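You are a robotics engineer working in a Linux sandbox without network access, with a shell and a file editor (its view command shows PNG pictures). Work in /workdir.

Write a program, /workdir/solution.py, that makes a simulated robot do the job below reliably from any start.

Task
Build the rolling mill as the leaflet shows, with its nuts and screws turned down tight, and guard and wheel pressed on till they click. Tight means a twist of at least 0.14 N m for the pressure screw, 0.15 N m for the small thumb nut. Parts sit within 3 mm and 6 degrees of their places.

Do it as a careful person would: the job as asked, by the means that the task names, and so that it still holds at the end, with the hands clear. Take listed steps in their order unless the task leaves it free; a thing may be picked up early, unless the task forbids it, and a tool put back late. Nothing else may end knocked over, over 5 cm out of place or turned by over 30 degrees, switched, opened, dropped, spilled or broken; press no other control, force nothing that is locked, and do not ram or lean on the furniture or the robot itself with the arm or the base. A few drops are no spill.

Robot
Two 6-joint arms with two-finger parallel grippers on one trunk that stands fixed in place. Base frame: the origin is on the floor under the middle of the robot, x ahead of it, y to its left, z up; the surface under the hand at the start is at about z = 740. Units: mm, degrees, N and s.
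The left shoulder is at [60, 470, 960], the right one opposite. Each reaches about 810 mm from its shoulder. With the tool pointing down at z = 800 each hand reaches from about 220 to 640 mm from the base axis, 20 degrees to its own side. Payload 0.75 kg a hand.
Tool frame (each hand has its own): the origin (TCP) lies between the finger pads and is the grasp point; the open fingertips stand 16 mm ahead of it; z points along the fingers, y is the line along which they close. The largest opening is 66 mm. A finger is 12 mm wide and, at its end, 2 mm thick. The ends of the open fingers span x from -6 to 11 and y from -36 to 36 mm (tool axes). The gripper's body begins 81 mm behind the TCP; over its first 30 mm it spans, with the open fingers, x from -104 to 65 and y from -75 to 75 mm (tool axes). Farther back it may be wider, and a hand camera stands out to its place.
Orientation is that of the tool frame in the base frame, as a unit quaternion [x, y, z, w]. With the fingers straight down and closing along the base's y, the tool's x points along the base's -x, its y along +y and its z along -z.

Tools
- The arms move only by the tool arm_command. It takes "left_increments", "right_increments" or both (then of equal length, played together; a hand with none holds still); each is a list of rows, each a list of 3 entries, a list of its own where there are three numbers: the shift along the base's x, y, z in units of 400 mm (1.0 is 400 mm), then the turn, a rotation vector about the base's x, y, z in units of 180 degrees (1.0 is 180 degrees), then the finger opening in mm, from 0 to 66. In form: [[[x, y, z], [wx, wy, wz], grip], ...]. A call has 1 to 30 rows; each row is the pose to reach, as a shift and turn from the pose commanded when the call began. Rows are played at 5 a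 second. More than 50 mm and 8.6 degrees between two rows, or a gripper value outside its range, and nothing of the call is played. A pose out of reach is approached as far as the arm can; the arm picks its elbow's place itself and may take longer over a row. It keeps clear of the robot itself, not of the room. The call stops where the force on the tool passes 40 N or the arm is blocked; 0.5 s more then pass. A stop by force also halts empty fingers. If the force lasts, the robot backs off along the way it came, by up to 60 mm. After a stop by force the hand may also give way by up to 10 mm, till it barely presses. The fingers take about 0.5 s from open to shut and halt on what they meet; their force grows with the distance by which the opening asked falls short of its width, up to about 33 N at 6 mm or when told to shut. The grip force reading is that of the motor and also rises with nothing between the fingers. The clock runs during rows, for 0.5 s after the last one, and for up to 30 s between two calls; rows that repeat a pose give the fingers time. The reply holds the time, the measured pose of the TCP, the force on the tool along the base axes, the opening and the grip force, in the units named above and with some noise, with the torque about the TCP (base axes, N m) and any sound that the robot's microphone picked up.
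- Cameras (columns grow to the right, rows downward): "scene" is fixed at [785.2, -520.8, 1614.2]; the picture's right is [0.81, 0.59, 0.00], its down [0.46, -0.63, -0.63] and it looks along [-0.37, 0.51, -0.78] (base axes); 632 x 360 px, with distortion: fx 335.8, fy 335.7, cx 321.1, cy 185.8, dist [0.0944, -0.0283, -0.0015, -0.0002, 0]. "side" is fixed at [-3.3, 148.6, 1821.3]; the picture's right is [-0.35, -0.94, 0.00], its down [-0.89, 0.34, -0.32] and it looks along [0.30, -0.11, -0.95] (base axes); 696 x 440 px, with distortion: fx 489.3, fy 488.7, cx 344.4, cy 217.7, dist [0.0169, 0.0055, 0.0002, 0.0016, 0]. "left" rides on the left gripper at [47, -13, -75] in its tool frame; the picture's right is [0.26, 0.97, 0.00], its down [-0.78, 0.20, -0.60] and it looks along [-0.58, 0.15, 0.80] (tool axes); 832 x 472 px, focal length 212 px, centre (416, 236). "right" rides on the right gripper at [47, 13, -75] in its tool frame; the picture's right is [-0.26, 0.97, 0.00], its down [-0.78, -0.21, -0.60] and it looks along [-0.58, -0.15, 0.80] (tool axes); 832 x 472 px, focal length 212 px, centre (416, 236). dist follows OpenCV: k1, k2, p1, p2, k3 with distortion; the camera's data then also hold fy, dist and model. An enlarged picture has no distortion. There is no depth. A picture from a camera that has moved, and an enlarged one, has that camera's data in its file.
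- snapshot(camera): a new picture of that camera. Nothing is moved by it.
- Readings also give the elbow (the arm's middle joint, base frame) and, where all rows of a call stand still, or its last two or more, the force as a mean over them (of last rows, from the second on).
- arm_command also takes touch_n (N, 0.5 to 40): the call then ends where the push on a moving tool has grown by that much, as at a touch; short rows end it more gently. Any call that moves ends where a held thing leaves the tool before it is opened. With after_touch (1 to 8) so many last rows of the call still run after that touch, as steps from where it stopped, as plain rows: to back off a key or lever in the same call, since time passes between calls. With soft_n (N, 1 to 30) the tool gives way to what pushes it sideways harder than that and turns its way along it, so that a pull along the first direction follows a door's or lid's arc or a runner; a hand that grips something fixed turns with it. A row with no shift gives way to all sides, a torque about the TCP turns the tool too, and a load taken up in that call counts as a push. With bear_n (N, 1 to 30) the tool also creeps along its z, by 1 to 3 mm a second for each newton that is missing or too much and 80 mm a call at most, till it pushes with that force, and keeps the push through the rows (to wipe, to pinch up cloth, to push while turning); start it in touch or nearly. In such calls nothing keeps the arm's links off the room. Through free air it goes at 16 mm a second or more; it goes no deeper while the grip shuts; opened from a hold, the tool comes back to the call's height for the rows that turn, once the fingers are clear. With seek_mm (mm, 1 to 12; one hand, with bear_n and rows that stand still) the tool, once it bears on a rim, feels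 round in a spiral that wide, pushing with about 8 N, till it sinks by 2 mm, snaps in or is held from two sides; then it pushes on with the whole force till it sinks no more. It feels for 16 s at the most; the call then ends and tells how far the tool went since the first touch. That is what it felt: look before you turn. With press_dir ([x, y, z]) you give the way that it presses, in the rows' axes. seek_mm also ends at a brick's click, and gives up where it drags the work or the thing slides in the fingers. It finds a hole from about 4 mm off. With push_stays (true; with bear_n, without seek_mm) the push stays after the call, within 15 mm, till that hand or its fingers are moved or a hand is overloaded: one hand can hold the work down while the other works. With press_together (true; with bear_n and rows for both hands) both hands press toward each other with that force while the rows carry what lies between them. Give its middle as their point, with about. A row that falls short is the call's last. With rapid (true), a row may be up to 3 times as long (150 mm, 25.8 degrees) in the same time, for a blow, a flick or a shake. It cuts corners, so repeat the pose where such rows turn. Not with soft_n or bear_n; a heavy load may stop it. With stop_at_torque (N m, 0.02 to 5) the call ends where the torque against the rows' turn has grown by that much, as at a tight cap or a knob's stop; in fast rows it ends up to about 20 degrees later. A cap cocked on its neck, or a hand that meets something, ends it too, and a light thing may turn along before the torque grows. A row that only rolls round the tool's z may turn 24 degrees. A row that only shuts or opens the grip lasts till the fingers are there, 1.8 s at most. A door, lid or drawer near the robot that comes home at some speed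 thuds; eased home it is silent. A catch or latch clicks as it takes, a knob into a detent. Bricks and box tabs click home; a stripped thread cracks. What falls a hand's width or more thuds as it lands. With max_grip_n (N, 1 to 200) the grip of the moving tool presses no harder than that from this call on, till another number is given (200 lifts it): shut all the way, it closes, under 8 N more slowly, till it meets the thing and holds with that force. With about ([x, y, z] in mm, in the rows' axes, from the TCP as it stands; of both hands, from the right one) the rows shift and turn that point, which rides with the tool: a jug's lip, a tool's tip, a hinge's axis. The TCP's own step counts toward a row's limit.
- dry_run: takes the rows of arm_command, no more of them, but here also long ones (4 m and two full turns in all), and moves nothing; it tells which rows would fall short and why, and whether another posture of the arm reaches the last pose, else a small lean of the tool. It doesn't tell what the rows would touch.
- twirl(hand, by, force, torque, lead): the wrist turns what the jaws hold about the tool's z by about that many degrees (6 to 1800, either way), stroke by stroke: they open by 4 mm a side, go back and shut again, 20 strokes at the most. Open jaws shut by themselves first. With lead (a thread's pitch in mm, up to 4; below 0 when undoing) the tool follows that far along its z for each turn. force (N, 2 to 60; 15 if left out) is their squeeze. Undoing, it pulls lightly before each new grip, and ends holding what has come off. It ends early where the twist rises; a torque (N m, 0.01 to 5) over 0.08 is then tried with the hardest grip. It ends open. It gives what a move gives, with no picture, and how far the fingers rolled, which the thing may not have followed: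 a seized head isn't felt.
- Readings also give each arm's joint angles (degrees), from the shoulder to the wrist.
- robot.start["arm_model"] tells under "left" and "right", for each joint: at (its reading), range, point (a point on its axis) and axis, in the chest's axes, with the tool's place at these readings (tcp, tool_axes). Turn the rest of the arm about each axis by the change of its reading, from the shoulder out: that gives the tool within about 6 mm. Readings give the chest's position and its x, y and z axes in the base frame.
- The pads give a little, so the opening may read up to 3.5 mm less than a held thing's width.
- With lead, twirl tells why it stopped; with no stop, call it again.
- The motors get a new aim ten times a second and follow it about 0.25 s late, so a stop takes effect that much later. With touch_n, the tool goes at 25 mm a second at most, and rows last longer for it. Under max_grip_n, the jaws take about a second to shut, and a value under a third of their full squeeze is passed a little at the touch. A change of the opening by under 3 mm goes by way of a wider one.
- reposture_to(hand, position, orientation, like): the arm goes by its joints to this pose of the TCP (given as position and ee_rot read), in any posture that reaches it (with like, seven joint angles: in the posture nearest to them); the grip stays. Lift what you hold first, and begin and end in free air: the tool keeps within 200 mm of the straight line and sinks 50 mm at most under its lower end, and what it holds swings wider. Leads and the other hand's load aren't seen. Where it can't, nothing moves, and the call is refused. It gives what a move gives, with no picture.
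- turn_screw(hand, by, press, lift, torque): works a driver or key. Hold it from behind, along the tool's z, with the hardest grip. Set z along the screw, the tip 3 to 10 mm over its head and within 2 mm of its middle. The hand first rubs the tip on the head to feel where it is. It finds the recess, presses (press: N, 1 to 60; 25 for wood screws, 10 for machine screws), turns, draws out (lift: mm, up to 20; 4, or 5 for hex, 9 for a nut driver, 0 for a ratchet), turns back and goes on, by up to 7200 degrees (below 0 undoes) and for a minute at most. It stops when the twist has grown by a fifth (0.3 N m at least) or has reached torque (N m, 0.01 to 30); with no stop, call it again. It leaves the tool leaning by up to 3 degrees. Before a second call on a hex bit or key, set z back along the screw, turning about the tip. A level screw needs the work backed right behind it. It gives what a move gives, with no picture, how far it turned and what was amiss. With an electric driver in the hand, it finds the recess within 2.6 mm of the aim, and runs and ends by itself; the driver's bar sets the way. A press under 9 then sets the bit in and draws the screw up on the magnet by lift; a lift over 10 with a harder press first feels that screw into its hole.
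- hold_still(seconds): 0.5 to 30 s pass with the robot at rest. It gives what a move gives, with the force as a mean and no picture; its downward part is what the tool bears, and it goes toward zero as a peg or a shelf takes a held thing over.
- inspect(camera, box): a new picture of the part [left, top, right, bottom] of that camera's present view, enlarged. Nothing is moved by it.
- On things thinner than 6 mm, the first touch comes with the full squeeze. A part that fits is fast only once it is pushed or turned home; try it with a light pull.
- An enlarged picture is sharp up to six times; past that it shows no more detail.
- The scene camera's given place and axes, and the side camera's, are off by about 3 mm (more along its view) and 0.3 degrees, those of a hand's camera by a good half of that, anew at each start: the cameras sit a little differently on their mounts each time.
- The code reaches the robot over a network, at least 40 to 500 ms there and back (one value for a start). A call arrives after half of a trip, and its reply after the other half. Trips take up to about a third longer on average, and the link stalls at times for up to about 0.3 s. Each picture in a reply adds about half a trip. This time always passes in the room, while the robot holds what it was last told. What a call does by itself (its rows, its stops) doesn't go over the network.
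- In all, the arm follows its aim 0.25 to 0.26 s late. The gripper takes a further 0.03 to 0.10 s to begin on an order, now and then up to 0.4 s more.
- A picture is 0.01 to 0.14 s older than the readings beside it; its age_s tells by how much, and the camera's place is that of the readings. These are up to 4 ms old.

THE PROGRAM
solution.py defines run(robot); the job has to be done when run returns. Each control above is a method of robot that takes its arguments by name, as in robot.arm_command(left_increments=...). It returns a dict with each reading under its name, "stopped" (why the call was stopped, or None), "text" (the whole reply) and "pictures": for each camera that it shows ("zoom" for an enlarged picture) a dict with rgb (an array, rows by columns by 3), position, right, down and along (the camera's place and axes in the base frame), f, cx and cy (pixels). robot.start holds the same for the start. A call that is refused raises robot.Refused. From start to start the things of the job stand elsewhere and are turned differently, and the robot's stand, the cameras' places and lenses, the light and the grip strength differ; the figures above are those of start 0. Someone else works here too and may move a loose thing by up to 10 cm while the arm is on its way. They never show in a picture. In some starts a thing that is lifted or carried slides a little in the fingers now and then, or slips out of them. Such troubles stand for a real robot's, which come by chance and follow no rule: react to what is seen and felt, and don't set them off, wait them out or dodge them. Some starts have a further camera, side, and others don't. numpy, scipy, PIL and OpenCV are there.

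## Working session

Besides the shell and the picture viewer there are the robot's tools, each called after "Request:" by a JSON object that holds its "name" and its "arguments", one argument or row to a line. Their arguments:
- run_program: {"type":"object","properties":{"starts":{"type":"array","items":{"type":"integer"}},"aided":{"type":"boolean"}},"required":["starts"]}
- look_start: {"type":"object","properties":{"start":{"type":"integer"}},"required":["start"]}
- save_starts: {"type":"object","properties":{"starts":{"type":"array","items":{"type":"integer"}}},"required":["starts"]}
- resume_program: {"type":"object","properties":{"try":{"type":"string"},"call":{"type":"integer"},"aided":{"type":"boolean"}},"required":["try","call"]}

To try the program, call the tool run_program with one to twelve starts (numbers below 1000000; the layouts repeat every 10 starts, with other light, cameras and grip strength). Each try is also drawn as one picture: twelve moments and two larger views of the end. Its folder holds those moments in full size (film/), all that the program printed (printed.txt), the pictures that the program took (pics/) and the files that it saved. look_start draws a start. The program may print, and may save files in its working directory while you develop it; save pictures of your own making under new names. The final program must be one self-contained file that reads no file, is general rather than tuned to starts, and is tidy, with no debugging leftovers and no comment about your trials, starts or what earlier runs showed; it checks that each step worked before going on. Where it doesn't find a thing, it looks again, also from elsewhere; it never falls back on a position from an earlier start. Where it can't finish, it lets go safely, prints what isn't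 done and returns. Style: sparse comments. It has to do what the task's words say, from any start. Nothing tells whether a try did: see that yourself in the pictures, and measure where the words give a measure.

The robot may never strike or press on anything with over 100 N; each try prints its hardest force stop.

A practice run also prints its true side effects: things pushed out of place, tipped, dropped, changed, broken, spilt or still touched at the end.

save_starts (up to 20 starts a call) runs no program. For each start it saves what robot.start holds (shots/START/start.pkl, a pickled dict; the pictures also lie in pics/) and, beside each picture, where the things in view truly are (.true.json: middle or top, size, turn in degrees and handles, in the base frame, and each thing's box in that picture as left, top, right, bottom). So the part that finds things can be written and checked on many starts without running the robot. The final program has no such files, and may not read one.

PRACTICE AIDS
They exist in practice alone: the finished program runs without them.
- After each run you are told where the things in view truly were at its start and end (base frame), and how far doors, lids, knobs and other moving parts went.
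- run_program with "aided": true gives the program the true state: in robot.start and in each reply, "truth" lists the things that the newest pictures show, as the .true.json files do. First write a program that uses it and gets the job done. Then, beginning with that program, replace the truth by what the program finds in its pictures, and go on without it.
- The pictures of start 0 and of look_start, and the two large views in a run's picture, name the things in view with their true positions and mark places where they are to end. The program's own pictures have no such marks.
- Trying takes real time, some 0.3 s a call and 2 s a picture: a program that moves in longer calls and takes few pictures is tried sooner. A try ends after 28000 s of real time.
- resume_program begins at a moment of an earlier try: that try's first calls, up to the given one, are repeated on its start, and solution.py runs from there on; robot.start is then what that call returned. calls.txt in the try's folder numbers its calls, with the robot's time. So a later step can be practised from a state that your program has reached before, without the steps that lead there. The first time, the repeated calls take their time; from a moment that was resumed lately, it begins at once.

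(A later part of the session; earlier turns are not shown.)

```bash
cd /workdir && sed -n 266,306p src/60_work.py; cat src/42_survey.py
```

```text
        arm.jaws(OPEN)

    def sight_seated(self, arm, seat):
        """The frame's pose in this hand's camera, and the fit of the part in a seat, slid along its way in or tilted."""
        scene, part, shape = self.scene, self.fitted[seat], seat.kind.shape
        frame = scene.sight_frame(arm, apply(part.seat, shape.centre + grid(30, 40, 20, 99)))
        others = [(FRAME, frame), *scene.mounted(frame, part)]
        view = arm.close_up(shape, frame @ shift(-6 * seat.way) @ part.seat, 14)
        loose = abs(seat.way) + X * seat.kind.heavy
        axes = np.kron(np.eye(2), frame[:3, :3])
        prior = axes @ np.diag(np.r_[0.3, 0.3, 0.3, 8 * (1 - loose)]) @ axes.T
        moves = [shift(-rise * seat.way) for rise in np.arange(0, min(seat.entry, 20) + 5, 4)]
        if seat.kind.heavy:
            moves += [about(apply(seat.pose, x * X), turn(Y, np.sign(x) * slant)) for x in CHEEKS for slant in (4, 8)]
        fits = [Fit(shape, frame @ move @ part.seat, [view], 3.5, others, prior) for move in moves]
        fit = max(fits, key=lambda fit: fit.score * (fit.seen > 0.2))
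        show(view, [(shape, fit.pose)], others)  # DEV
        log('gauge', seat.kind.name, np.array([f.score for f in fits]), fit.seen, step_between(part.seat, inv(frame) @ fit.pose, shape.centre), 'ray', angle(fit.pose[:3, 3] - view.pose[:3, 3], -Z))  # DEV
        return frame, fit

    def gauge(self, seat, most):
        """The frame's pose, and how far the part of a seat stands proud; it is loose again if by more than most."""
        scene, part, arm, centre = self.scene, self.fitted[seat], self.scene.busy, seat.kind.shape.centre
        middle, way = apply(scene.frame @ part.seat, centre), scene.frame[:3, :3] @ seat.way
        ends, rays, best = centre + seat.kind.heavy * np.outer(CHEEKS, X), [way], 0
        for attempt in range(4):
            if attempt and not scene.look(arm, middle, 135 + seat.kind.shape.radius, unlike=rays):
                break
            rays.append(middle - arm.camera[:3, 3])
            if not attempt and (angle(rays[-1], way) < 12 or not arm.sees(middle[None]).all()):
                continue
            frame, fit = self.sight_seated(arm, seat)
            height = ((apply(part.seat, ends) - apply(inv(frame) @ fit.pose, ends)) @ seat.way).max()
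            clear = fit.score * (fit.seen > 0.2) / seat.kind.clearest
            if clear > 0.8 - 0.03 * attempt - 0.06 * self.redone[seat] and -5 < height < most:
                return frame, height
            if clear > best:
                best, part.pose = clear, fit.pose
        self.unseat(seat)

    def unseat(self, seat):

    def spot(self, view, within=520):
        """Identifies whatever has a part's colour in a whole view and is not yet accounted for."""
        ground = view.ground(np.dstack(np.mgrid[:472, :832][::-1]), TABLE + 10)
        near = (ground[..., 0] > 200) & (norm(ground - view.pose[:3, 3], axis=2) < within)
        if self.inland is not None:
            near &= sample(self.inland, ground) > 0
        masks = colours(view)
        for colour in ('red', 'grey', 'dark', 'brass', 'copper'):
            kinds = [SCREW, YOKE] if colour == 'dark' else [k for k in KINDS if k.colour == colour]
            tried = np.zeros(near.shape, bool)
            for _ in range(12):
                open_to = near & ~tried & view.uncovered(self.sure_things(), 3)
                blob = next((b for b in blobs(masks[colour] & open_to, 12) if part_sized(view, b, masks)), None)
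                if blob is None:
                    break
                pixels, place = np.argwhere(blob)[:, ::-1], ground[blob].mean(0)
                tried |= blob
                if not self.missing() and any(norm(place - at) < 25 for shade, at in self.decoys if shade == colour):
                    continue
                slack = 14 * view.scale(place)
                zoom = view.arm.zoom(np.r_[pixels - slack, pixels + slack])
                part = self.identify(zoom, colour, carried_over(grown(blob, 1), view, zoom), kinds)
                log('  spot', colour, place, part and (part.kind.name, part.quality, part.middle))  # DEV
                if part:
                    tried = tried & ~blob | (view.silhouette(part.thing) > 0)
                    self.enter(part)
                else:
                    self.decoys.append((colour, place))

    def sure_things(self):
        return self.things(but=[part for part in self.parts if part.quality < 0.58], boards=False)

    def identify(self, view, colour, region, kinds):
        others, mask = self.sure_things(), colours(view)[colour]
        blob = (mask > 0) & region & view.uncovered(others)
        found = recognise(view, mask, blob, kinds, others) if blob.sum() > 50 else None
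        if found is None:
            return None
        kind, fit, quality = found
        if view.silhouette((kind.shape, fit.pose))[blob].mean() < 0.1:
            return None
        if kind in (LONG, SHORT):
            kind = roller_kind(view.arm.close_up(LONG.shape, fit.pose), fit.pose)
        if kind is None or quality < 0.5 and kind not in self.missing():
            return None
        fit, lead = righted(kind, fit, view, others)
        return Part(kind, fit.pose, quality, view, lead)

    def enter(self, part):
        """Adds a sighting to the parts, as a new one or as a second view of a known one."""
        rivals = [other for other in self.parts if other.seat is None and other.same_as(part)]
        if not rivals:
            part.ground()
        best = max(rivals + [part], key=lambda p: p.quality + p.examined)
        for other in rivals + [part]:
            if other is not best and other.kind is best.kind and not best.examined:
                best.correct(other.middle - best.middle, other.spread)
                best.lead += other.belief(best.pose)
        if best.lead < 0:
            best.pose, best.lead = best.pose @ LOOKALIKES[best.kind][0], -best.lead
        self.parts = [other for other in self.parts if other not in rivals] + [best]

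    def missing(self, least=0.47):
        """The kinds of which some parts are not found."""
        return [kind for kind in KINDS if sum(p.kind is kind and p.quality > least for p in self.parts) < kind.count]

    def weed(self):
        """Keeps the likeliest parts of each kind."""
        self.parts = [part for kind in KINDS for part in
                      sorted((p for p in self.parts if p.kind is kind), key=lambda p: -p.quality)[:kind.count]]

    def lose(self, part):
        log('lost', part.kind.name, part.middle)  # DEV
        self.parts.remove(part)
        self.traces.append((part.kind, part.middle))

    def overview(self, arm, x, y, pitch, yaw=0):
        T = shift(x, -y * arm.sign, TABLE + 255) @ turn(Z, yaw * arm.sign) @ turn(Y, -pitch) @ DOWN
        if arm.strain(T) == np.inf:
            return
        self.travel(arm, T, opening=OPEN, rest=2)
        view = arm.snapshot()
        if arm.table_hue is None:
            arm.table_hue = table_hue(view)
        self.overviews.append(view)
        self.spot(view)

    def survey(self):
        for arm in self.arms[::-1]:
            for x, pitch in ((400, 0), (255, 0), (490, 14), (500, 32)):
                self.overview(arm, x, 270, pitch)
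        self.chart()
        self.seek()
        self.chart()

    def seek(self, kinds=KINDS):
        """Looks from more and more places until the parts of those kinds are accounted for."""
        places = [(400, 270, 0), (255, 270, 0), (470, 270, 14), (480, 270, 32), (330, 90, 5, 40),
                  (440, 110, 25, 40), (270, 470, 0), (440, 470, 8), (540, 450, 25), (250, 90, 0, 40),
                  (380, 300, 10, 60), (380, 300, 10, -60)]
        for place, arm in itertools.product(places[4:] + places[:4], self.arms):
            if not set(kinds) & set(self.missing()):
                return
            self.overview(arm, *place)

    def track(self):
        """Looks round the places where parts have gone astray."""
        while self.traces:
            self.rummage(*self.traces.pop())

    def rummage(self, kind, place):
        """Looks at a place from several sides; a part that no one view shows is sought in all of them together."""
        point, views = np.r_[place[:2], TABLE + 15], []
        arms = sorted(self.arms, key=lambda arm: norm(point - arm.shoulder) - 150 * (arm is self.busy))
        for arm, distance in zip(np.repeat(arms, (3, 2)), (260, 230, 300, 260, 230)):
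            if kind not in self.missing(0.57):
                return
            if self.look(arm, point, distance, unlike=[point - view.pose[:3, 3] for view in views]):
                views.append(arm.snapshot())
                self.update(views[-1], 480)
        if kind not in self.missing(0.57) or len(views) < 2:
            return
        others = self.sure_things()
        for view in views:
            fit = Fit(FRAME, self.frame, [view], 6, others[1:], ON_TABLE)
            if fit.score > 0.5:
                view.pose, view.tool = self.frame @ inv(fit.pose) @ np.array([view.pose, view.tool])
        quality, fit = hunt(kind, views, others, np.r_[place[:2], TABLE])
        log('rummage', kind.name, quality, np.array(fit.info), (inv(self.frame) @ fit.pose)[:3])  # DEV
        [show(view, [(kind.shape, fit.pose)], others) for view in views]  # DEV
        if quality > 0.5:
            part = Part(kind, fit.pose, max(quality, 0.6), views[0])
            self.parts = [p for p in self.parts if p.quality > 0.57 or not p.same_as(part)] + [part]

    def chart(self):
        """Works out the boards' places, the table's extent, and what else stands on it."""
        self.weed()
        masks = [colours(view) for view in self.overviews]
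        wood = charted(self.overviews, [m['wood'] for m in masks], TABLE + 8) > 0.3
        outlines = [cv2.minAreaRect(CELLS[blob].astype('f4')) for blob in blobs(grown(grown(wood, -2), 2), 1200)[:3]]
        poses = [shift(*centre, TABLE) @ turn(Z, slant + k * 90) for centre, _, slant in outlines for k in range(4)]
        self.boards = []
        for shape, kind, holder in zip(BOARDS, (LONG, WHEEL), ((35, 5, 33), (90, -92, 56))):
            for part in [part for part in self.parts if part.kind is kind][:bool(poses)]:
                T = min(poses, key=lambda T: norm(apply(T, holder) - part.middle))
                views = sorted(self.overviews, key=lambda v: -v.edges(shape, T)[3] * v.scale(T[:3, 3]))
                fit = Fit(shape, T, views[:1], 14, self.things(boards=False), prior=ON_TABLE)
                log('board', fit.score, fit.seen, step_between(T, fit.pose), fit.pose[:3, 3], heading(fit.pose))  # DEV
                self.boards.append((shape, levelled(fit.pose)))
        bare = [grown(grown(m['table'], -1), 1) | ~view.uncovered(self.things(), 3)
                for view, m in zip(self.overviews, masks)]
        clear = blobs(grown(grown(charted(self.overviews, bare, TABLE) > 0.45, -2), 2), 1)[0]
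        top = np.zeros(clear.shape, 'u1')
        footprint(top, CELLS[clear], 1, CELL)
        self.inland = CELL * cv2.distanceTransform(grown(top, 1), cv2.DIST_L2, 5)
        for arm in self.arms:
            arm.sideways = np.clip((-arm.sign * CELLS[top > 0, 1]).max() - 10, 600, 720)
        unknown = grown(grown((top.cumsum(0) > 3) & ~clear, -7), 7)
        rise = np.zeros(unknown.shape, 'f4')
        for k in range(1, len(rise)):
            rise[k] = unknown[k] * np.clip(rise[k - 1] + 1.8 * CELL, 15, 260)
        self.backdrop = TABLE + rise

    def floor(self, points):
        """The height of the table, or of a board, under each point."""
        heights = np.full(points.shape[:-1], TABLE)
        for shape, T in self.boards:
            heights[(abs((points[..., :2] - T[:2, 3]) @ T[:2, :2]) < shape.solids[0].max(0)[:2]).all(-1)] += 8.6
        return heights

    def bedded(self, part):
        """A part's pose without the few mm by which it seems to float or to sink into its floor."""
        corners = apply(part.pose, part.kind.shape.corners)
        gap = (corners[:, 2] - self.floor(corners)).min()
        return shift(0, 0, -gap if abs(gap) < 6 else 0) @ part.pose

    def examine(self, arm, part, reach=12, least=0.33):
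        """Measures a loose part anew from where the hand is; False if it is not there."""
        kind, others = part.kind, self.things(but=[part], boards=False)
        view = arm.close_up(kind.shape, part.pose, reach)
        fit = Fit(kind.shape, part.pose, [view], reach / 2, others)
        mask, outline = colours(view)[kind.colour], view.silhouette(part.thing)
        amid = part.middle[2] > TABLE + 55 or (outline & view.silhouette(others[0])).sum() > 0.6 * outline.sum()
        if amid and FRAME.distance(apply(inv(self.frame), part.middle)) < 30:
            quality = presence(kind, fit, [view], others)
        else:
            blob = (grown(outline, reach * view.scale(part.middle) / 3) & mask & view.uncovered(others)) > 0
            if blob.sum() < 50:
                return False
            lowest = apply(part.pose, kind.shape.corners)[:, 2].min()
            fits = search(kind.shape, view, mask, blob, [placed(part.pose, 0)], others, 1, lowest) + [fit]
            quality, fit = max(((likeness(kind, fit, view, mask, others), fit) for fit in fits), key=first)
            again = recognise(view, mask, blob, [kind], others) if quality < 0.58 else None
            if again and again[2] > 1.1 * quality:
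                _, fit, quality = again
        log('  examine', kind.name, quality, np.array(getattr(fit, 'info', 0)), step_between(part.pose, fit.pose, kind.shape.centre))  # DEV
        if quality < least:
            show(view, [(kind.shape, fit.pose)], others)  # DEV
            return False
        fit, part.lead = righted(kind, fit, view, others, part.belief(fit.pose))
        part.pose, part.spread = fit.pose, Part(kind, fit.pose, quality, view).spread
        part.quality, part.examined = max(quality, 0.6), True
        show(view, [part.thing], others)  # DEV
        return True

    def make_sure(self, arm, part):
        """Looks at a part from other sides while it is in doubt which way round it lies."""
        unlike = [part.middle - arm.camera[:3, 3]]
        while part.kind in LOOKALIKES and part.lead < 10 + part.kind.shape.radius / 3 and len(unlike) < 3:
            if not self.look(arm, part.middle, 130 + part.kind.shape.radius, unlike=unlike):
                break
            unlike.append(part.middle - arm.camera[:3, 3])
            self.examine(arm, part, least=0.45)
        return len(unlike) == 1

    def update(self, view, within, target=None):
        """Takes in what has gone from the nearer part of a whole view, and what has come into it."""
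        for part in [p for p in self.parts if p.seat is None and norm(p.middle - view.pose[:3, 3]) < within]:
            corners = apply(part.pose, part.kind.shape.corners)
            if part is not target and view.sees(corners, self.things(but=[part], boards=False)).mean() > 0.9:
                body = view.silhouette(part.thing)
                if view.shade(part.kind.colour)[grown(body, 7 * view.scale(part.middle)) > 0].sum() < 0.12 * body.sum():
                    self.lose(part)
        self.spot(view, within)

    def review(self, arm, target):
        """Measures anew what stands close to a part that is about to be grasped."""
        for part in [p for p in self.parts if p is not target and p.seat is None]:
            corners = apply(part.pose, part.kind.shape.corners)
            close = target.kind.shape.distance(apply(inv(target.pose), corners)).min() < 30
            if close and arm.sees(corners).mean() > 0.7:
                self.examine(arm, part, least=0.5)
        self.update(arm.snapshot(), 260, target)

    def sight_frame(self, arm, focus, reach=6):
        """The frame's pose as this hand's camera has it, with most weight on the given points of it."""
        others = self.things(but=[FRAME], boards=False)
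        if self.load:
            others.append((self.load.shape, self.load.pose))
        views = [arm.snapshot(), arm.zoom(arm.pixels(apply(self.frame, focus)))]
        fit = Fit(FRAME, self.frame, views[:1], reach, others, ON_TABLE)
        fit = Fit(FRAME, fit.pose, views, 1.5, others, ON_TABLE)
        log('  frame', fit.score, fit.seen, step_between(self.frame, fit.pose, np.mean(focus, 0)))  # DEV
        [show(view, [(FRAME, fit.pose)], others) for view in views]  # DEV
        self.unsure = fit.score < 0.55
        if fit.score < 0.35:
            raise Trouble('the frame is not where it was')
        if fit.score > 0.65 and norm(step_between(self.frame, fit.pose)[2:5]) > 4:
            self.frames.append(levelled(fit.pose))
        return fit.pose


def levelled(T):
    return shift(*T[:2, 3], TABLE) @ turn(Z, heading(T))


def table_hue(view):
    ground = view.ground(np.dstack(np.mgrid[:472, :832][::-1]), TABLE)
    shades = hues(view, 1)[view.uncovered(margin=4) & (abs(ground[..., :2] - (480, 0)) < (140, 560)).all(2)]
    return np.median(shades[(shades[:, 0] < 0.03) & (shades[:, 1] > -0.12)], 0)


def blue(view):
    red, green, blue = np.moveaxis(np.log(cv2.GaussianBlur(view.rgb, (0, 0), 1.0) + 6.0), -1, 0)
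    return ((blue - red > 0.3) & (blue - green > 0.12)).astype('f4')
```

```bash
cd /workdir && cat src/30_arm.py
```

```text
# ---------------------------------------------------------------- arms

UPPER, FORE, HAND = np.hypot(60, 300), 300.0, 200.0
CRANK = np.degrees(np.arctan2(60, 300))
LOWEST = np.array([-100, -60, 18, -160, 8, -173])
HIGHEST = np.array([110, 69.5, 160, 160, 125, 173])
OPEN, SPIN = 66, 165
# The robot's own platform lies behind this x and under this z; these points of a hand must keep out of it.
PLATFORM = 205, 843
HULL = np.concatenate([grid((-7, 11), 36, (16, 16), 99), grid(37, 57, (-50, -50), 120),
                       grid((-102, 38), 13, (-97, -97), 70), grid(20, 63, (-80, -80), 130),
                       grid(28, 28, (-200, -140), 99)])


def stiction(q):
    """How far a soft joint's command must lie ahead of it before it moves."""
    return np.array([0.13, 0.85 + 0.47 * np.sin(np.radians(q[1] + CRANK)), 0.44, 0.12, 0.23, 0.17])


def sag(q):
    return np.array([0, 0.9 + 0.9 * np.sin(np.radians(q[1] + CRANK)), 0.35, 0, 0, 0])


def lead(q, slack):
    return slack * stiction(q) - sag(q)


def send(moves, rest=0, **options):
    """Plays the commands of one arm or of both together; False if they are cut short."""
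    robot, count = next(iter(moves)).robot, max(map(len, moves.values())) + rest
    for chunk in np.array_split(np.arange(count), -(-count // 21)):
        rows = {arm.name + '_increments': arm.rows(np.take(aims, chunk, 0, mode='clip')) for arm, aims in moves.items()}
        try:
            reply = robot.arm_command(**rows, **options)
        except robot.Refused:
            for arm in moves:
                arm.halted()
            raise
        for arm in moves:
            arm.read(reply)
            trace(arm, 'play', len(chunk))  # DEV
            arm.adrift |= 'out of reach' in reply['text']
            if reply['stopped']:
                arm.halted()
        if reply['stopped'] or 'out of reach' in reply['text']:
            return False
    return True


class Arm:
    """Joint vectors are as read; poses are true ones, with the joints' offsets taken in."""

    # How far out to its side the hand may go: a wall may stand just past the table's end.
    sideways = 620

    def __init__(self, robot, name, sounds):
        self.robot, self.name, self.sounds = robot, name, sounds
        self.sign = 1 if name == 'right' else -1
        self.shoulder = np.array([60, -470 * self.sign, 960.0])
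        self.errors, self.adrift = np.zeros(12), False
        self.read(robot.start)
        self.given_mount = inv(self.fk(self.q)) @ camera_pose(robot.start['pictures'][name])
        self.grip, self.table_hue = OPEN, None
        self.bound_for, self.mishaps = self.pose, []
        self.slack, self.trim = np.zeros(6), np.zeros(6)
        self.want, self.aim = self.q, self.q - (0, 0.45, 0.18, 0, 0.07, 0)

    def fk(self, q):
        q = np.moveaxis(np.asarray(q), -1, 0)
        s = self.sign
        return (shift(self.shoulder) @ turn(Z, s * q[0]) @ turn(Y, q[1]) @ shift(60, 0, 300)
                @ turn(Y, q[2]) @ shift(0, 0, FORE) @ turn(Z, s * q[3]) @ turn(Y, q[4])
                @ turn(Z, s * q[5]) @ shift(0, 0, HAND))

    def wrist(self, T):
        return T[..., :3, 3] - HAND * T[..., :3, 2] - self.shoulder

    def ik(self, T):
        x, y, z = np.moveaxis(self.wrist(T), -1, 0)
        d = np.sqrt(x * x + y * y + z * z)
        bearing, lean = np.degrees([np.arctan2(y, x), np.arctan2(np.hypot(x, y), z)])
        upper, fore = (lean + s * np.degrees(np.arccos(np.clip((a * a + d * d - b * b) / (2 * a * d), -1, 1)))
                       for s, a, b in ((-1, UPPER, FORE), (1, FORE, UPPER)))
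        M = turn(Y, -fore) @ turn(Z, -bearing) @ T
        roll, bend, spin = np.degrees([np.arctan2(M[..., 1, 2], M[..., 0, 2]),
                                       np.arccos(np.clip(M[..., 2, 2], -1, 1)),
                                       np.arctan2(M[..., 2, 1], -M[..., 2, 0])])
        s = self.sign
        return np.stack([s * bearing, upper - CRANK, fore - upper + CRANK, s * roll, bend, s * spin], -1)

    def joints(self, T, like=0):
        """Of angles that are whole turns apart, those nearest to like."""
        return (self.ik(T) - self.errors[:6] - like + 180) % 360 - 180 + like

    def strain(self, T, reserve=4, heavy=False):
        """What a pose costs: rising toward a stretched arm, infinite without that reserve in each joint.

        Far out, the shoulder cannot lift a heavy load. Poses like those of recent mishaps cost more.
        """
        stretch = np.maximum(norm(self.wrist(T), axis=-1) - 555, 0)
        overload = heavy * np.maximum(norm(self.wrist(T)[..., :2], axis=-1) - 490, 0)
        near = stretch < 44 - 1.5 * reserve
        cost, T = np.full(near.shape, np.inf), T[near]
        q, (x, y, z) = self.joints(T), T[:, :3, 3].T
        awkward = (np.maximum(35 - q[:, 4], 0) / 15) ** 2 + (q[:, 3] / 90) ** 2 + (q[:, 5] / 150) ** 4
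        able = ((q > LOWEST + reserve) & (q < HIGHEST - reserve)).all(1)
        tight = able & ((x < 420) & (z < 920) | (abs(y) > 420))
        hull = apply(self.fk(q[tight]), HULL)
        inward = self.sideways - abs(hull[..., 1]).max(1, initial=0)
        clear = (hull[..., ::2] - PLATFORM).max(2).min(1, initial=np.inf)
        able[tight] = (clear > 5 + 1.5 * reserve) & (inward > 0)
        awkward[tight] += (np.maximum(70 - inward, 0) / 30) ** 2 + (np.maximum(30 - clear, 0) / 12) ** 2
        for mishap in self.mishaps:
            awkward += (1 + 2 * alike(T, mishap)) * (norm((T - mishap)[:, :2, 3], axis=1) < 50)
        cost[near] = np.where(able, awkward, np.inf)
        return cost + (stretch / 22) ** 2 + (overload / 15) ** 2

    def true_poses(self, q, errors=None):
        """The tool's pose and the camera's."""
        errors = self.errors if errors is None else errors
        tool = self.fk(q + errors[:6])
        return tool, tool @ nudged(self.given_mount, errors[6:])

    @property
    def pose(self):
        return self.fk(self.q + self.errors[:6])

    @property
    def camera(self):
        return self.true_poses(self.q)[1]

    @property
    def goal(self):
        return self.fk(self.want + self.errors[:6])

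    def read(self, reply):
        T = shift(reply[self.name + '_position'])
        T[:3, :3] = Rotation.from_quat(reply[self.name + '_ee_rot']).as_matrix()
        self.q, self.gap = self.ik(T), reply[self.name + '_finger_gap']
        self.force, self.torque = np.array([reply[self.name + '_ft_force'], reply[self.name + '_torque']])
        self.reply = self.hear(reply)

    def hear(self, reply):
        """A catch snaps or clicks as it takes, and pops as it lets go."""
        self.sounds += re.findall(r'\b(snap|click|pop)', ' '.join(re.findall('heard:.*', reply['text'])))
        [log('SOUND', reply.get('clock'), line[:200]) for line in re.findall('heard:.*', reply['text'])]  # DEV
        return reply

    @property
    def clicked(self):
        return self.sounds[-1:] in (['snap'], ['click'])

    def holds(self, width):
        return -5 < self.gap - width < 2.5

    def aims(self, path, degrees=8.2):
        """The commands for some joint vectors: each joint is led by its stiction the way that it moves."""
        aims = [self.aim]
        for q in path:
            self.slack = np.clip(self.slack + (q - self.want) / 0.12, -1, 1)
            self.want = np.array(q)
            aim = np.clip(self.want + self.trim + lead(q, self.slack), LOWEST, HIGHEST)
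            step = step_between(self.fk(aims[-1]), self.fk(aim))
            count = int(max(norm(step[:3]) / degrees, norm(step[3:]) / 47)) + 1
            aims += list(np.linspace(aims[-1], aim, count + 1)[1:])
        return aims[1:]

    def rows(self, aims):
        steps = step_between(self.fk(self.aim), self.fk(aims))
        self.aim = aims[-1]
        return [[(s[3:] / 400).tolist(), (s[:3] / 180).tolist(), float(self.grip)] for s in steps]

    def halted(self):
        """After a stop, the robot's command is the pose that it reads."""
        self.aim, self.want, self.trim, self.adrift = self.q, self.q, np.zeros(6), True
        self.slack = np.clip(sag(self.q) / stiction(self.q), -1, 1)

    def play(self, path, rest=0, **options):
        return send({self: self.aims(path)}, rest, **options)

    def settle(self):
        """In free air: after a move was cut short, or with the arm well off its goal, its command is set anew."""
        miss = step_between(self.goal, self.pose)
        if self.adrift or norm(miss[:3]) > 3 or norm(miss[3:]) > 12 or abs(self.q - self.want).max() > 1.2:
            self.adrift = False
            self.aim = np.clip(self.want + lead(self.want, self.slack), LOWEST, HIGHEST)
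            T = self.fk(self.aim)
            try:
                self.read(self.robot.reposture_to(
                    hand=self.name, position=T[:3, 3].tolist(), like=list(self.reply[self.name + '_joint angles']),
                    orientation=Rotation.from_matrix(T[:3, :3]).as_quat().tolist()))
            except self.robot.Refused as refusal:
                raise Trouble(f'the {self.name} arm cannot go there: {refusal}') from None
            log('  settle', miss, step_between(self.goal, self.pose), self.reply['clock'])  # DEV

    def slopes(self, pivot):
        """How the pose, about a point of the tool, changes with each joint."""
        return step_between(self.pose, self.fk(self.q + self.errors[:6] + np.eye(6) * 0.1), pivot).T * 10

    def straight(self, q, T, pace=20.0):
        """Joint vectors that go on from q, in a straight line, to T."""
        start = self.fk(q + self.errors[:6])
        step = step_between(start, T)
        return self.joints(blend(start, T, int(max(norm(step[:3]) / 6, norm(step[3:]) / pace)) + 1), q)

    def line(self, T, pace=20.0, rest=0, **options):
        return self.play(self.straight(self.want, T, pace), rest, **options)

    def sweep(self, start, end):
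        """Joint vectors from one to another, setting off and arriving softly."""
        path = np.linspace(start, end, 41)
        steps = step_between(self.fk(path[:-1]), self.fk(path[1:]))
        rows = np.maximum(norm(steps[:, :3], axis=1) / 7.2, norm(steps[:, 3:], axis=1) / 38)
        rows = np.r_[0, np.cumsum(rows)]
        speeds = np.minimum(0.35 + 0.35 * np.arange(int(rows[-1]) + 3), 1)
        at = np.cumsum(np.minimum(speeds, speeds[::-1]))
        return np.transpose([np.interp(at / at[-1] * rows[-1], rows, q) for q in path.T])

    def raised(self, T, z):
        """T lifted to z, and drawn in as far as the reach and the room to the side demand."""
        outside = max(abs(apply(T, HULL)[:, 1]).max() - self.sideways - 5, 0)
        T = shift(0, self.sign * outside, max(z - T[2, 3], 0)) @ T
        wrist = self.wrist(T)
        room = np.sqrt(max(max(585, min(norm(wrist), 590)) ** 2 - wrist[2] ** 2, 0))
        return shift(*unit(wrist[:2]) * min(room - norm(wrist[:2]), 0), 0) @ T

    def steer(self, way, pivot):
        """Trims, in free air, for what the soft joints fall short by; sideways with the light wrist."""
        slopes, across = self.slopes(pivot)[3:], np.eye(3) - np.outer(way, way)
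        short = self.want - self.q
        self.slack[:3] = np.where(abs(short) > 0.5, np.sign(short), self.slack)[:3]
        change = short * (0.35, 0.35, 0.35, 0, 0, 0.7)
        sideways = across @ slopes[:, 3:5]
        wanted = sideways.T @ slopes @ (short - change) + short[3:5]
        change[3:5] = 0.7 * np.linalg.solve(sideways.T @ sideways + np.eye(2), wanted)
        self.trim = self.trim + change

    def creep(self, T, way, pivot=PAD, stride=5.0, within=1.2):
        """Goes to T in short strides, steering before each; False where it is held up."""
        poses = blend(self.goal, T, int(norm(step_between(self.goal, T)[3:]) / stride) + 1)
        for k, pose in enumerate(poses, 1):
            for _ in range(5):
                self.steer(way, pivot)
                if not self.play([self.joints(pose, self.want)], rest=1):
                    return False
                miss = step_between(self.pose, self.goal, pivot)[3:]
                log('    creep', step_between(self.goal, self.pose, pivot), self.force)  # DEV
                if miss @ way < 4 if k < len(poses) else miss @ way < 2.5 and norm(np.cross(miss, way)) < within:
                    break
            if miss @ way > 4:
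                return False
        return True

    def home_in(self, pivot):
        """In free air: brings a tool that has drifted back onto its goal."""
        for attempt in range(4):
            miss = step_between(self.pose, self.goal, pivot)[3:]
            if norm(miss[:2]) < 2 and abs(miss[2]) < 2:
                break
            log('    home', miss)  # DEV
            short = (self.want - self.q)[:3]
            self.slack[:3] = np.sign(short) * (abs(short) > 0.12)
            if attempt:
                self.steer(Z, pivot)
            self.play([self.want], rest=1)

    def aside(self, offsets, pivot):
        """The bends of the wrist that shift a point of the tool by those offsets, as far as they can."""
        bends = np.zeros((len(offsets), 6))
        slopes = self.slopes(pivot)[3:, 3:5]
        bends[:, 3:5] = offsets @ slopes @ np.linalg.inv(slopes.T @ slopes + 0.3 * np.eye(2))
        return bends

    def wiggle(self, way, pivot):
        """Centres a point of the tool on its line, circles it across way, wider and wider, and comes back."""
        miss = step_between(self.pose, self.goal, pivot)[3:]
        self.trim = self.trim + self.aside([0.7 * (miss - way * (miss @ way))], pivot)[0]
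        across = unit(np.cross(way, self.goal[:3, 1] + self.goal[:3, 0] / 2))
        offsets = apply(turn(way, np.arange(15) * 60), across) * np.r_[np.linspace(1, 3, 14), 0][:, None]
        self.play(self.want + self.aside(offsets, pivot), rest=1)

    def comb(self, along, across, reach, pivot):
        """Takes a point of the tool to and fro along a line, the wrist weaving across it, and comes back."""
        offsets = np.interp(np.arange(1, 21), (0, 5, 15, 20), (0, reach, -reach, 0))
        weave = self.aside(np.outer(1.3 * np.sin(np.arange(1, 21) * np.pi / 2), across), pivot)
        self.play(self.joints(shift(np.outer(offsets, along)) @ self.goal, self.want) + weave, rest=1)

    def press(self, way, reach):
        """Bears on, harder step by step, till something clicks or the jaws are forced apart."""
        gap = self.gap
        for _ in range(0, reach, 2):
            if self.clicked or self.gap > gap + 1 or not self.line(shift(2 * way) @ self.goal, 2.1, rest=1):
                break
            log('    press', step_between(self.goal, self.pose), self.force, self.gap)  # DEV
        return self.clicked

    def relax(self, push=(0, 0, 0)):
        """Takes the strain off the joints where they stand, but for a slight push."""
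        self.want, self.slack, self.trim = self.q, np.zeros(6), np.zeros(6)
        self.play([self.joints(shift(push) @ self.pose, self.q)], rest=1)

    def roll(self, spin, T, pivot, pace=24.0, **options):
        """Turns the last joint to that angle, clockwise from behind, with the pivot kept where T has it."""
        path = np.tile(self.joints(T), (int(abs(self.sign * spin - self.want[5]) / pace) + 1, 1))
        path[:, 5] = np.linspace(self.want[5], self.sign * spin, len(path) + 1)[1:]
        path += self.aside(apply(T, pivot) - apply(self.fk(path + self.errors[:6]), pivot), (0, 0, pivot[2]))
        self.want, self.slack = np.r_[path[0, :3], self.want[3:]], self.slack * (0, 0, 0, 1, 1, 1)
        return send({self: self.aims(path, 25.2)}, rapid=True, **options)

    def jaws(self, opening):
        self.grip = float(np.clip(opening, 0, OPEN))
        send({self: [self.aim]})

    def snapshot(self):
        return View(self.hear(self.robot.snapshot(camera=self.name))['pictures'][self.name], self)

    def zoom(self, pixels):
        """An enlarged picture of what the given pixels of the whole view span."""
        low, high = np.clip(pixels.min(0), 0, (832, 472)), np.clip(pixels.max(0), 0, (832, 472))
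        size = np.array([832, 472]) * np.clip(((high - low) / (832, 472)).max(), 1 / 6, 0.9)
        corner = np.clip((low + high - size) / 2, 0, (832, 472) - size)
        box = [int(v) for v in (*corner, *(corner + size))]
        return View(self.hear(self.robot.inspect(camera=self.name, box=box))['pictures']['zoom'], self)

    def pixels(self, points):
        local = apply(inv(self.camera), points)
        return np.array([416, 236]) + 212 * local[:, :2] / np.maximum(local[:, 2:], 5)

    def sees(self, points):
        tool, camera = self.true_poses(self.q)
        hidden = finger_shape(round(self.gap)).hides(apply(inv(tool), points), apply(inv(tool), camera[:3, 3]))
        return ~hidden & (abs(self.pixels(points) - (416, 236)) < (410, 230)).all(1)

    def close_up(self, shape, T, margin=4.0):
        corners = apply(T, shape.corners)
        pixels = self.pixels(corners)
        slack = margin * 212 / norm(corners.mean(0) - self.camera[:3, 3]) + 2
        return self.zoom(np.r_[pixels - slack, pixels + slack])

    def viewpoints(self, point, distance):
        """Tool poses that have the point in the open part of the camera's view."""
        attitudes = (turn(Z, np.arange(0, 360, 20))[:, None, None] @ turn(Y, [1, 12, 24, 36, 48])[:, None]
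                     @ DOWN @ turn(Z, np.arange(0, 360, 30))).reshape(-1, 4, 4)
        return shift(point) @ attitudes @ shift(-self.given_mount[:3, 3] - distance * unit((-0.08, 0, 1)))
```

```bash
cd /workdir && grep -h "twists" runs/04[2-7]_start*/log.txt runs/04[2-7]_start*/*/log.txt 2>/dev/null | sed 's/^ *twists //' | cut -c1-220 | awk '{print}' | tail -130; ls runs/047_start78 | head -30
```

```text
[0.25 0.26 0.49 0.3 ]
[0.3 0.24 0.26 0.13 0.21 0.27]
[0.16 0.28 0.24 0.15 0.11 0.29 0.3 ]
[0.07 0.19 0.2 0.26 0.31 0.25 0.18 0.2 0.32]
[0.24 0.16 0.14 0.32 0.23 0.1 0.04 0.22 0.28 0.1 0.14 0.25]
[0.28 0.32 0.44]
[0.2 0.25 0.33 0.23 0.25 0.56]
[0.18 0.23 0.22 0.28 0.18 0.13 0.2 0.34 0.23 0.15 0.03 0.23 0.27 0.25]
[0.28 0.24 0.17 0.06 0.2 0.33 0.2 0.13 0.11 0.36]
[0.16 0.07 0.24 0.21 0.16 0.09 0.17 0.28 0.22 0.12 0.11 0.27 0.23 0.17 0.11 0.19 0.23 0.16 0.14 0.1 0.26]
[0.3 0.22 0.19 0.04 0.26 0.28 0.16 0.08 0.16 0.3 ]
[0.19 0.28 0.33 0.41]
[0.13 0.33 0.5 ]
[0.1 0.09 0.03 0.07 0.04 0.04 0.01 0.05 0.07 0.04 0.03]
[0.27 0.2 0.19 0.36 0.33]
[0.12 0.29 0.38 0.28 0.22 0.2 0.35]
[0.17 0.2 0.39 0.29 0.24 0.15 0.35]
[0.18 0.27 0.18 0.23 0.25 0.34 0.3 ]
[0.29 0.58 0.59]
[0.28 0.29 0.3 0.39]
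[0.14 0.33 0.37]
[0.34 0.35]
[0.19 0.11 0.33 0.32]
[0.16 0.12 0.34 0.3 0.22 0.1 0.27 0.33]
[0.22 0.3 0.46 0.38]
[0.28 0.26 0.48 0.54]
[0.22 0.17 0.03 0.18 0.36 0.25 0.14 0.12 0.3 ]
[0.14 0.24 0.32 0.27 0.17 0.04 0.26]
[0.2 0.25 0.32 0.31]
[0.08 0.18 0.29 0.1 0.14 0.17 0.37 0.32]
[0.26 0.27 0.34 0.45]
[0.34 0.32]
[0.08 0.18 0.21 0.28 0.32 0.23 0.07 0.08 0.26 0.3 ]
[0.3 0.28 0.14 0.2 0.34 0.22 0.15 0.09 0.26]
[0.15 0.18 0.28 0.28 0.21 0.14 0.09 0.28 0.27]
[0.12 0.2 0.25 0.27 0.18 0.06 0.16 0.33 0.25]
[0.21 0.29 0.31 0.39]
[0.25 0.33 0.3 0.18 0.49]
[0.2 0.11 0.14 0.17 0.14 0.11 0.09 0.23 0.15 0.1 0.13 0.21 0.25 0.22 0.12 0.11 0.22 0.21 0.15 0.1 0.17 0.23 0.17 0.11 0.15 0.29]
[0.14 0.17 0.21 0.15 0.09 0.15 0.24 0.19 0.16 0.06 0.22 0.19 0.18 0.05 0.14 0.22 0.19 0.13 0.04 0.16 0.2 0.13 0.09 0.15 0.19 0.21]
[0.19 0.15 0.05 0.26 0.23 0.15 0.12 0.16 0.19 0.19 0.13 0.13 0.24 0.24 0.21 0.08 0.22 0.21 0.16 0.11 0.12 0.23 0.24]
[0.11 0.31 0.13 0.19 0.17 0.24 0.23 0.15 0.11 0.17 0.27 0.21 0.13 0.17 0.28]
[0.3 0.32]
[0.16 0.2 0.23 0.29 0.3 0.38]
[0.18 0.35 0.33]
[0.17 0.1 0.2 0.27 0.31 0.29 0.19 0.16 0.24]
[0.33 0.25 0.25 0.17 0.23 0.34]
[0.07 0.25 0.36 0.36]
[0.36 0.25 0.67]
[0.33 0.55]
[0.4 0.26 0.18 0.16 0.38]
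[0.32 0.33]
[0.13 0.27 0.29 0.26 0.15 0.21 0.37]
[0.17 0.15 0.13 0.26 0.35 0.44]
[0.22 0.28 0.19 0.46 0.58]
[0.33 0.62]
[0.06 0.22 0.23 0.16 0.04 0.19 0.28 0.24 0.13 0.13 0.26 0.29]
[0.3 0.23 0.04 0.16 0.22 0.22 0.15 0.08 0.29 0.18 0.22 0.13 0.21 0.27 0.23 0.09 0.1 0.25]
[0.16 0.18 0.22 0.18 0.21 0.26 0.28 0.19 0.18 0.18 0.27 0.23 0.11 0.15 0.19 0.26]
[0.2 0.08 0.25 0.3 0.24 0.2 0.06 0.31]
[0.24 0.33 0.41]
[0.21 0.32 0.27 0.26 0.55]
[0.32 0.28 0.2 0.01 0.3 0.3 ]
[0.24 0.32 0.27 0.08 0.21 0.34]
[0.18 0.07 0.25 0.34 0.2 0.11 0.19 0.34]
[0.31 0.27 0.22 0.1 0.18 0.36]
[0.16 0.2 0.28 0.33 0.11 0.46]
[0.22 0.32 0.47]
[0.28 0.26 0.22 0.11 0.25 0.32]
[0.15 0.29 0.23 0.15 0.05 0.17 0.26 0.22 0.19 0.18 0.3 0.28]
[0.11 0.26 0.27 0.15 0.07 0.16 0.27 0.2 0.13 0.12 0.29]
[0.16 0.14 0.1 0.15 0.23 0.18 0.11 0.07 0.14 0.27 0.17 0.09 0.14 0.3 0.2 0.2 0.06 0.22 0.29 0.25]
[0.22 0.3 0.38 0.26 0.18 0.29]
[0.18 0.25 0.2 0.2 0.31 0.45]
[0.31 0.4 ]
[0.39 0.29 0.2 0.18 0.34]
[0.35 0.27 0.2 0.2 0.33]
[0.19 0.29 0.29 0.25 0.16 0.3 ]
[0.22 0.3 0.46 0.53]
[0.07 0.1 0.12 0.11 0.13 0.1 0.12 0.07 0.13 0.12 0.14]
[0.31 0.39]
[0.21 0.23 0.29 0.27 0.25 0.13 0.13 0.26]
[0.22 0.29 0.19 0.08 0.25 0.34 0.28]
[0.21 0.25 0.38 0.3 ]
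[0.17 0.08 0.22 0.38 0.23 0.17 0.18 0.26 0.26 0.17 0.12 0.27]
[0.29 0.31 0.68]
[0.14 0.22 0.36 0.47]
[0.24 0.35 0.23 0.15 0.18 0.34]
[0.17 0.21 0.25 0.32 0.21 0.07 0.12 0.28 0.23 0.19 0.08 0.28]
[0.29 0.26 0.15 0.25 0.32]
[0.3 0.15 0.08 0.26 0.31]
[0.42 0.31]
[0.27 0.29 0.57 0.4 ]
[0.18 0.29 0.16 0.12 0.1 0.18 0.27 0.17 0.09 0.15 0.26 0.24]
[0.28 0.22 0.15 0.03 0.24 0.24 0.16 0.13 0.17 0.32]
[0.08 0.14 0.19 0.26 0.27 0.12 0.11 0.15 0.27 0.25]
[0.12 0.18 0.22 0.26 0.23 0.15 0.14 0.18 0.27 0.17 0.13 0.15 0.21 0.23 0.18 0.07 0.27 0.3 ]
[0.23 0.27 0.21 0.3 0.43]
[0.18 0.41 0.28 0.24 0.1 0.35]
[0.19 0.12 0.29 0.32 0.31]
[0.17 0.3 0.17 0.15 0.2 0.39]
[0.3 0.3 0.21 0.05 0.17 0.29 0.25]
[0.11 0.07 0. 0.13 0.15 0.12 0.15 0.16 0.16 0.19 0.19 0.21 0.14 0.11 0.2 0.22 0.17 0.16 0.14 0.11 0.19 0.13 0.13 0.04 0.11 0.1 ]
[0.34 0.48]
[0.22 0.17 0.14 0.33 0.3 ]
[0.14 0.14 0.31 0.23 0.17 0.04 0.23 0.33]
[0.15 0.28 0.33 0.21 0.09 0.24 0.35]
[0.2 0.09 0.15 0.27 0.22 0.1 0.12 0.3 0.31]
[0.27 0.34 0.38]
[0.13 0.29 0.29 0.56 0.41]
[0.21 0.31 0.27 0.18 0.1 0.25 0.2 0.23 0.14 0.17 0.31]
[0.21 0.21 0.24 0.19 0.14 0.2 0.27 0.21 0.21 0.13 0.2 0.31 0.24]
[0.12 0.12 0.17 0.34 0.34]
[0.24 0.18 0.15 0.21 0.24 0.21 0.13 0.22 0.29 0.15 0.15 0.14 0.26]
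[0.2 0.22 0.25 0.35 0.39]
[0.31 0.35]
[ 0.23 0.13 0.12 0.14 0.29 0.2 0.1 0.12 0.15 0.05 0.17 0.18 0.29 0.17 -0.16 -0.09 0.06 0.08 -0.02]
[ 0.12 0.05 0.17 0.25 0.14 0.17 0.2 0.04 0.11 -0.05 0.12 0.2 -0. 0.01 -0.01 -0.01 -0.01]
[0.18 0.11 0.19 0.25 0.28 0.2 0.15 0.11 0.21 0.25 0.17 0.14 0.18 0.26]
[0.08 0.16 0.23 0.27 0.3 0.25 0.11 0.18 0.32]
[0.12 0.1 0.27 0.19 0.19 0.11 0.21 0.28 0.18 0.16 0.13 0.31 0.22 0.15 0.08 0.18 0.3 ]
[0.23 0.15 0.21 0.34 0.21 0.15 0.11 0.24 0.27 0.23 0.15 0.2 0.32]
[0.16 0.31 0.32]
[0.28 0.31 0.4 ]
[0.12 0.29 0.25 0.18 0.1 0.19 0.32 0.21 0.15 0.12 0.29]
[0.15 0.26 0.34 0.35]
[0.18 0.26 0.32 0.28 0.27]
[0.09 0.11 0.18 0.24 0.32 0.23 0.16 0.1 0.22 0.33]
[0.25 0.3 0.35 0.59]
[0.27 0.37 0.56]
calls.txt
end.pkl
failed13.pkl
film
film.png
hauled.pkl
log.txt
o001.jpg
o002.jpg
o003.jpg
o004.jpg
o005.jpg
o006.jpg
o007.jpg
o008.jpg
o009.jpg
o010.jpg
o011.jpg
o012.jpg
o013.jpg
o014.jpg
o015.jpg
o016.jpg
o017.jpg
o018.jpg
o019.jpg
o020.jpg
o021.jpg
o022.jpg
o023.jpg
```

```bash
cd /workdir && grep -n "twists\|TROUBLE\|stroke\|^find\|^note\|UNSEAT" runs/047_start78/log.txt | sed -n 1,70p | cut -c1-230 | tail -48; grep -n "" runs/047_start78/log.txt | sed -n '1020,1060p' | cut -c1-200
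```

```text
12:note right 0.82 0.84 miss [1. 1. 0.6 1.2 0.5 0.5 0.7 0.4] err [ 0.27 -0.01 0.22 0.99 -1.61 -2.33 0.43 -0.15 -0.05 2.05 3.13 -2.32] frame [493.58 53.17] -117.75
13:note right 0.84 0.96 miss [1. 0.8 0.7 1.2 0.7 0.7 0.7 0.5 1.1] err [ 0.18 -0.03 0.21 1.05 -1.58 -2.45 0.42 -0.14 -0.05 2.61 2.75 -2.61] frame [493.33 52.37] -117.76
14:note right 0.84 1.00 miss [1. 0.6 1.1 1.1 1.5 0.6 0.7 0.6 1.1 1. ] err [ 0.11 -0.03 0.17 1.01 -1.51 -2.61 0.28 -0.07 -0.03 2.63 1.69 -2.86] frame [493.75 51.1 ] -117.62
267:note right 0.84 0.83 miss [1. 0.4 1.3 0.9 1.9 0.7 0.6 0.6 1. 0.8 0.7] err [ 0.05 -0.06 0.26 1.02 -1.57 -2.77 0.21 -0.08 -0.03 2.55 1.4 -3.09] frame [378.33 77.51] -90.68
532:TROUBLE the fingers have missed the half bearing 
986:  stroke 4.8 turns 0.9 1442.80 q7 -164.12 gap 21.60 F [-16.6 22.4 -1. ] T 0.07 off [1.65 2.19 4.6 ] lag -0.88
988:  stroke 3.8 turns 1.8 1454.30 q7 -164.32 gap 21.60 F [ 0.2 1.6 -2.2] T 0.00 off [1.46 2.17 3.99] lag -0.68
992:  stroke 2.8 turns 2.7 1468.10 q7 -164.46 gap 21.60 F [-18.4 24. -5.8] T 0.08 off [2.29 1.81 3. ] lag -0.54
996:  stroke 1.8 turns 3.7 1482.70 q7 -164.56 gap 21.60 F [ 14.2 -16.2 6. ] T -0.02 off [1.75 2.11 2.16] lag -0.44
998:  stroke 0.8 turns 4.6 1493.50 q7 -164.83 gap 21.60 F [-12.9 15.9 -4.9] T 0.12 off [1.03 2.76 1.59] lag -0.17
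1000:  stroke 0.0 turns 5.5 1504.60 q7 -164.61 gap 21.60 F [ 2.8 -3. 1.1] T 0.03 off [ 0.53 2.75 -0.96] lag -0.39
1003:  stroke 0.0 turns 6.2 1515.80 q7 -76.03 gap 22.00 F [ 4. -4.5 1.8] T -0.12 off [-1.11 0.45 0.55] lag 0.00
1009: twists [ 0.23 0.13 0.12 0.14 0.29 0.2 0.1 0.12 0.15 0.05 0.17 0.18 0.29 0.17 -0.16 -0.09 0.06 0.08 -0.02]
1011:  stroke 0.0 turns 6.7 1556.30 q7 -15.73 gap 0.00 F [ 4. -4.4 5.8] T -0.03 off [-14.84 4.37 6.07] lag 0.00
1016: twists [ 0.12 0.05 0.17 0.25 0.14 0.17 0.2 0.04 0.11 -0.05 0.12 0.2 -0. 0.01 -0.01 -0.01 -0.01]
1017:  stroke 0.0 turns 7.6 1596.70 q7 -163.47 gap 0.00 F [ 18.1 -20.1 4.7] T 0.00 off [ 3.72 -1.57 13.25] lag -1.53
1020:TROUBLE the nut does not get tight 
1025:TROUBLE the frame is not where it was 
1026:find [0.18, 0.0, 0.21, 0.2, 0.14, 0.26, 0.24]
1027:find [0.0, 0.08, 0.35, 0.3, 0.18, 0.15, 0.26]
1028:find [0.38, 0.23, 0.39, 0.22, 0.42, 0.27, 0.21]
1029:note left 0.42 0.06 miss [1. 0.4 1.3 0.9 1.9 0.7 0.6 0.6 1. 0.8 0.7 2. ] err [ 0.9 0.48 -0.29 -4.38 1.26 0.3 -0.15 -0.03 0.02 1.85 -1.97 -0.79] frame [269.13 50.95] 46.71
1033:TROUBLE the frame is not where it was 
1034:find [0.13, 0.0, 0.0, 0.0, 0.09, 0.13, 0.18]
1035:find [0.44, 0.28, 0.42, 0.42, 0.4, 0.38, 0.32]
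1036:note left 0.44 0.03 miss [0.4 1.3 0.9 1.9 0.7 0.6 0.6 1. 0.8 0.7 2. 0.2] err [ 0.9 0.48 -0.29 -4.38 1.26 0.3 -0.15 -0.03 0.02 1.85 -1.97 -0.8 ] frame [248.08 52.19] -56.52
1040:TROUBLE the frame is not where it was 
1041:find [0.41, 0.24, 0.12, 0.06, 0.1, 0.05, 0.27]
1042:note left 0.41 0.04 miss [1.3 0.8 1.9 0.7 0.6 0.6 1. 0.8 0.7 2. 0.2 1.3] err [ 0.91 0.46 -0.27 -4.39 1.25 0.34 -0.17 -0.05 0.02 2. -2.03 -0.81] frame [111.86 31.18] 89.75
1046:TROUBLE the frame is not where it was 
1047:find [0.16, 0.0, 0.0, 0.0, 0.0, 0.0, 0.15]
1048:find [0.0, 0.11, 0.0, 0.19, 0.52, 0.6, 0.26]
1049:note left 0.60 0.02 miss [0.8 1.9 0.7 0.6 0.6 1. 0.8 0.7 2. 0.2 1.3 0. ] err [ 0.91 0.46 -0.27 -4.39 1.25 0.34 -0.17 -0.05 0.02 2. -2.03 -0.81] frame [110.41 92.19] -89.64
1053:TROUBLE the frame is not where it was 
1054:find [0.09, 0.04, 0.05, 0.06, 0.0, 0.0, 0.41]
1055:note left 0.41 0.02 miss [1.9 0.7 0.6 0.6 1. 0.7 0.7 2. 0.2 1.3 0. 0.1] err [ 0.91 0.46 -0.27 -4.39 1.25 0.34 -0.17 -0.06 0.02 2. -2.05 -0.81] frame [109.25 93.82] -89.68
1059:TROUBLE the frame is not where it was 
1061:find [0.23, 0.22, 0.0, 0.0, 0.13, 0.0, 0.12]
1062:find [0.18, 0.0, 0.24, 0.2, 0.36, 0.24, 0.13]
1063:find [0.14, 0.11, 0.14, 0.12, 0.07, 0.21, 0.1]
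1064:find [0.51, 0.32, 0.51, 0.53, 0.33, 0.56, 0.0]
1065:note right 0.56 0.05 miss [0.7 0.6 0.6 1. 0.7 0.7 2. 0.2 1.3 0. 0.1 2. ] err [ 0.06 -0.06 0.27 1.03 -1.57 -2.8 0.19 -0.07 -0.03 2.53 1.34 -3.18] frame [272.7 -0.03] 11.27
1069:TROUBLE the frame is not where it was 
1072:find [0.0, 0.0, 0.31, 0.28, 0.1, 0.03, 0.24]
1073:find [0.26, 0.09, 0.2, 0.26, 0.21, 0.14, 0.18]
1074:find [0.0, 0.0, 0.1, 0.09, 0.04, 0.05, 0.21]
1075:find [0.26, 0.29, 0.22, 0.23, 0.26, 0.24, 0.2]
1076:find [0.27, 0.24, 0.25, 0.22, 0.22, 0.17, 0.19]
1020:TROUBLE the nut does not get tight 
1021: settle [-0.73 -0.56 -0.21 -0.16 -0.59 11.82] [-0.15 0.02 -0.03 -1.35 0.75 6.35] 1609.90
1022: frame 0.34 0.18 [ 0.12 0.04 -2.86 -4.22 -3.85 0.95]
1023: [o152]
1024: [o153]
1025:TROUBLE the frame is not where it was 
1026:find [0.18, 0.0, 0.21, 0.2, 0.14, 0.26, 0.24]
1027:find [0.0, 0.08, 0.35, 0.3, 0.18, 0.15, 0.26]
1028:find [0.38, 0.23, 0.39, 0.22, 0.42, 0.27, 0.21]
1029:note left 0.42 0.06 miss [1. 0.4 1.3 0.9 1.9 0.7 0.6 0.6 1. 0.8 0.7 2. ] err [ 0.9 0.48 -0.29 -4.38 1.26 0.3 -0.15 -0.03 0.02 1.85 -1.97 -0.79] frame [269.13 50.95] 46.71
1030: frame 0.15 0.16 [-0.22 0.37 -0.3 0.21 -1.49 -1.6 ]
1031: [o154]
1032: [o155]
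1033:TROUBLE the frame is not where it was 
1034:find [0.13, 0.0, 0.0, 0.0, 0.09, 0.13, 0.18]
1035:find [0.44, 0.28, 0.42, 0.42, 0.4, 0.38, 0.32]
1036:note left 0.44 0.03 miss [0.4 1.3 0.9 1.9 0.7 0.6 0.6 1. 0.8 0.7 2. 0.2] err [ 0.9 0.48 -0.29 -4.38 1.26 0.3 -0.15 -0.03 0.02 1.85 -1.97 -0.8 ] frame [248.08 52.19] -56.52
1037: frame 0.30 0.08 [ 0.04 0.07 -0.02 2.53 -0.19 1.32]
1038: [o156]
1039: [o157]
1040:TROUBLE the frame is not where it was 
1041:find [0.41, 0.24, 0.12, 0.06, 0.1, 0.05, 0.27]
1042:note left 0.41 0.04 miss [1.3 0.8 1.9 0.7 0.6 0.6 1. 0.8 0.7 2. 0.2 1.3] err [ 0.91 0.46 -0.27 -4.39 1.25 0.34 -0.17 -0.05 0.02 2. -2.03 -0.81] frame [111.86 31.18] 89.75
1043: frame 0.09 0.22 [ 0.32 -0.35 -2.92 3.2 1.37 -0.15]
1044: [o158]
1045: [o159]
1046:TROUBLE the frame is not where it was 
1047:find [0.16, 0.0, 0.0, 0.0, 0.0, 0.0, 0.15]
1048:find [0.0, 0.11, 0.0, 0.19, 0.52, 0.6, 0.26]
1049:note left 0.60 0.02 miss [0.8 1.9 0.7 0.6 0.6 1. 0.8 0.7 2. 0.2 1.3 0. ] err [ 0.91 0.46 -0.27 -4.39 1.25 0.34 -0.17 -0.05 0.02 2. -2.03 -0.81] frame [110.41 92.19] -89.64
1050: frame 0.07 0.11 [-0.18 -0.44 0.78 1.85 0.5 2.72]
1051: [o160]
1052: [o161]
1053:TROUBLE the frame is not where it was 
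1054:find [0.09, 0.04, 0.05, 0.06, 0.0, 0.0, 0.41]
1055:note left 0.41 0.02 miss [1.9 0.7 0.6 0.6 1. 0.7 0.7 2. 0.2 1.3 0. 0.1] err [ 0.91 0.46 -0.27 -4.39 1.25 0.34 -0.17 -0.06 0.02 2. -2.05 -0.81] frame [109.25 93.82] -89.68
1056: frame 0.10 0.26 [ 0.06 -0.08 -2.96 -1.42 -2.23 1.25]
1057: [o162]
1058: [o163]
1059:TROUBLE the frame is not where it was 
1060: settle [ 0.43 -0.23 0.1 -1.08 -1.11 -1.47] [ 0.76 -0.24 0.04 -0.87 -0.08 7.26] 1743.50
```

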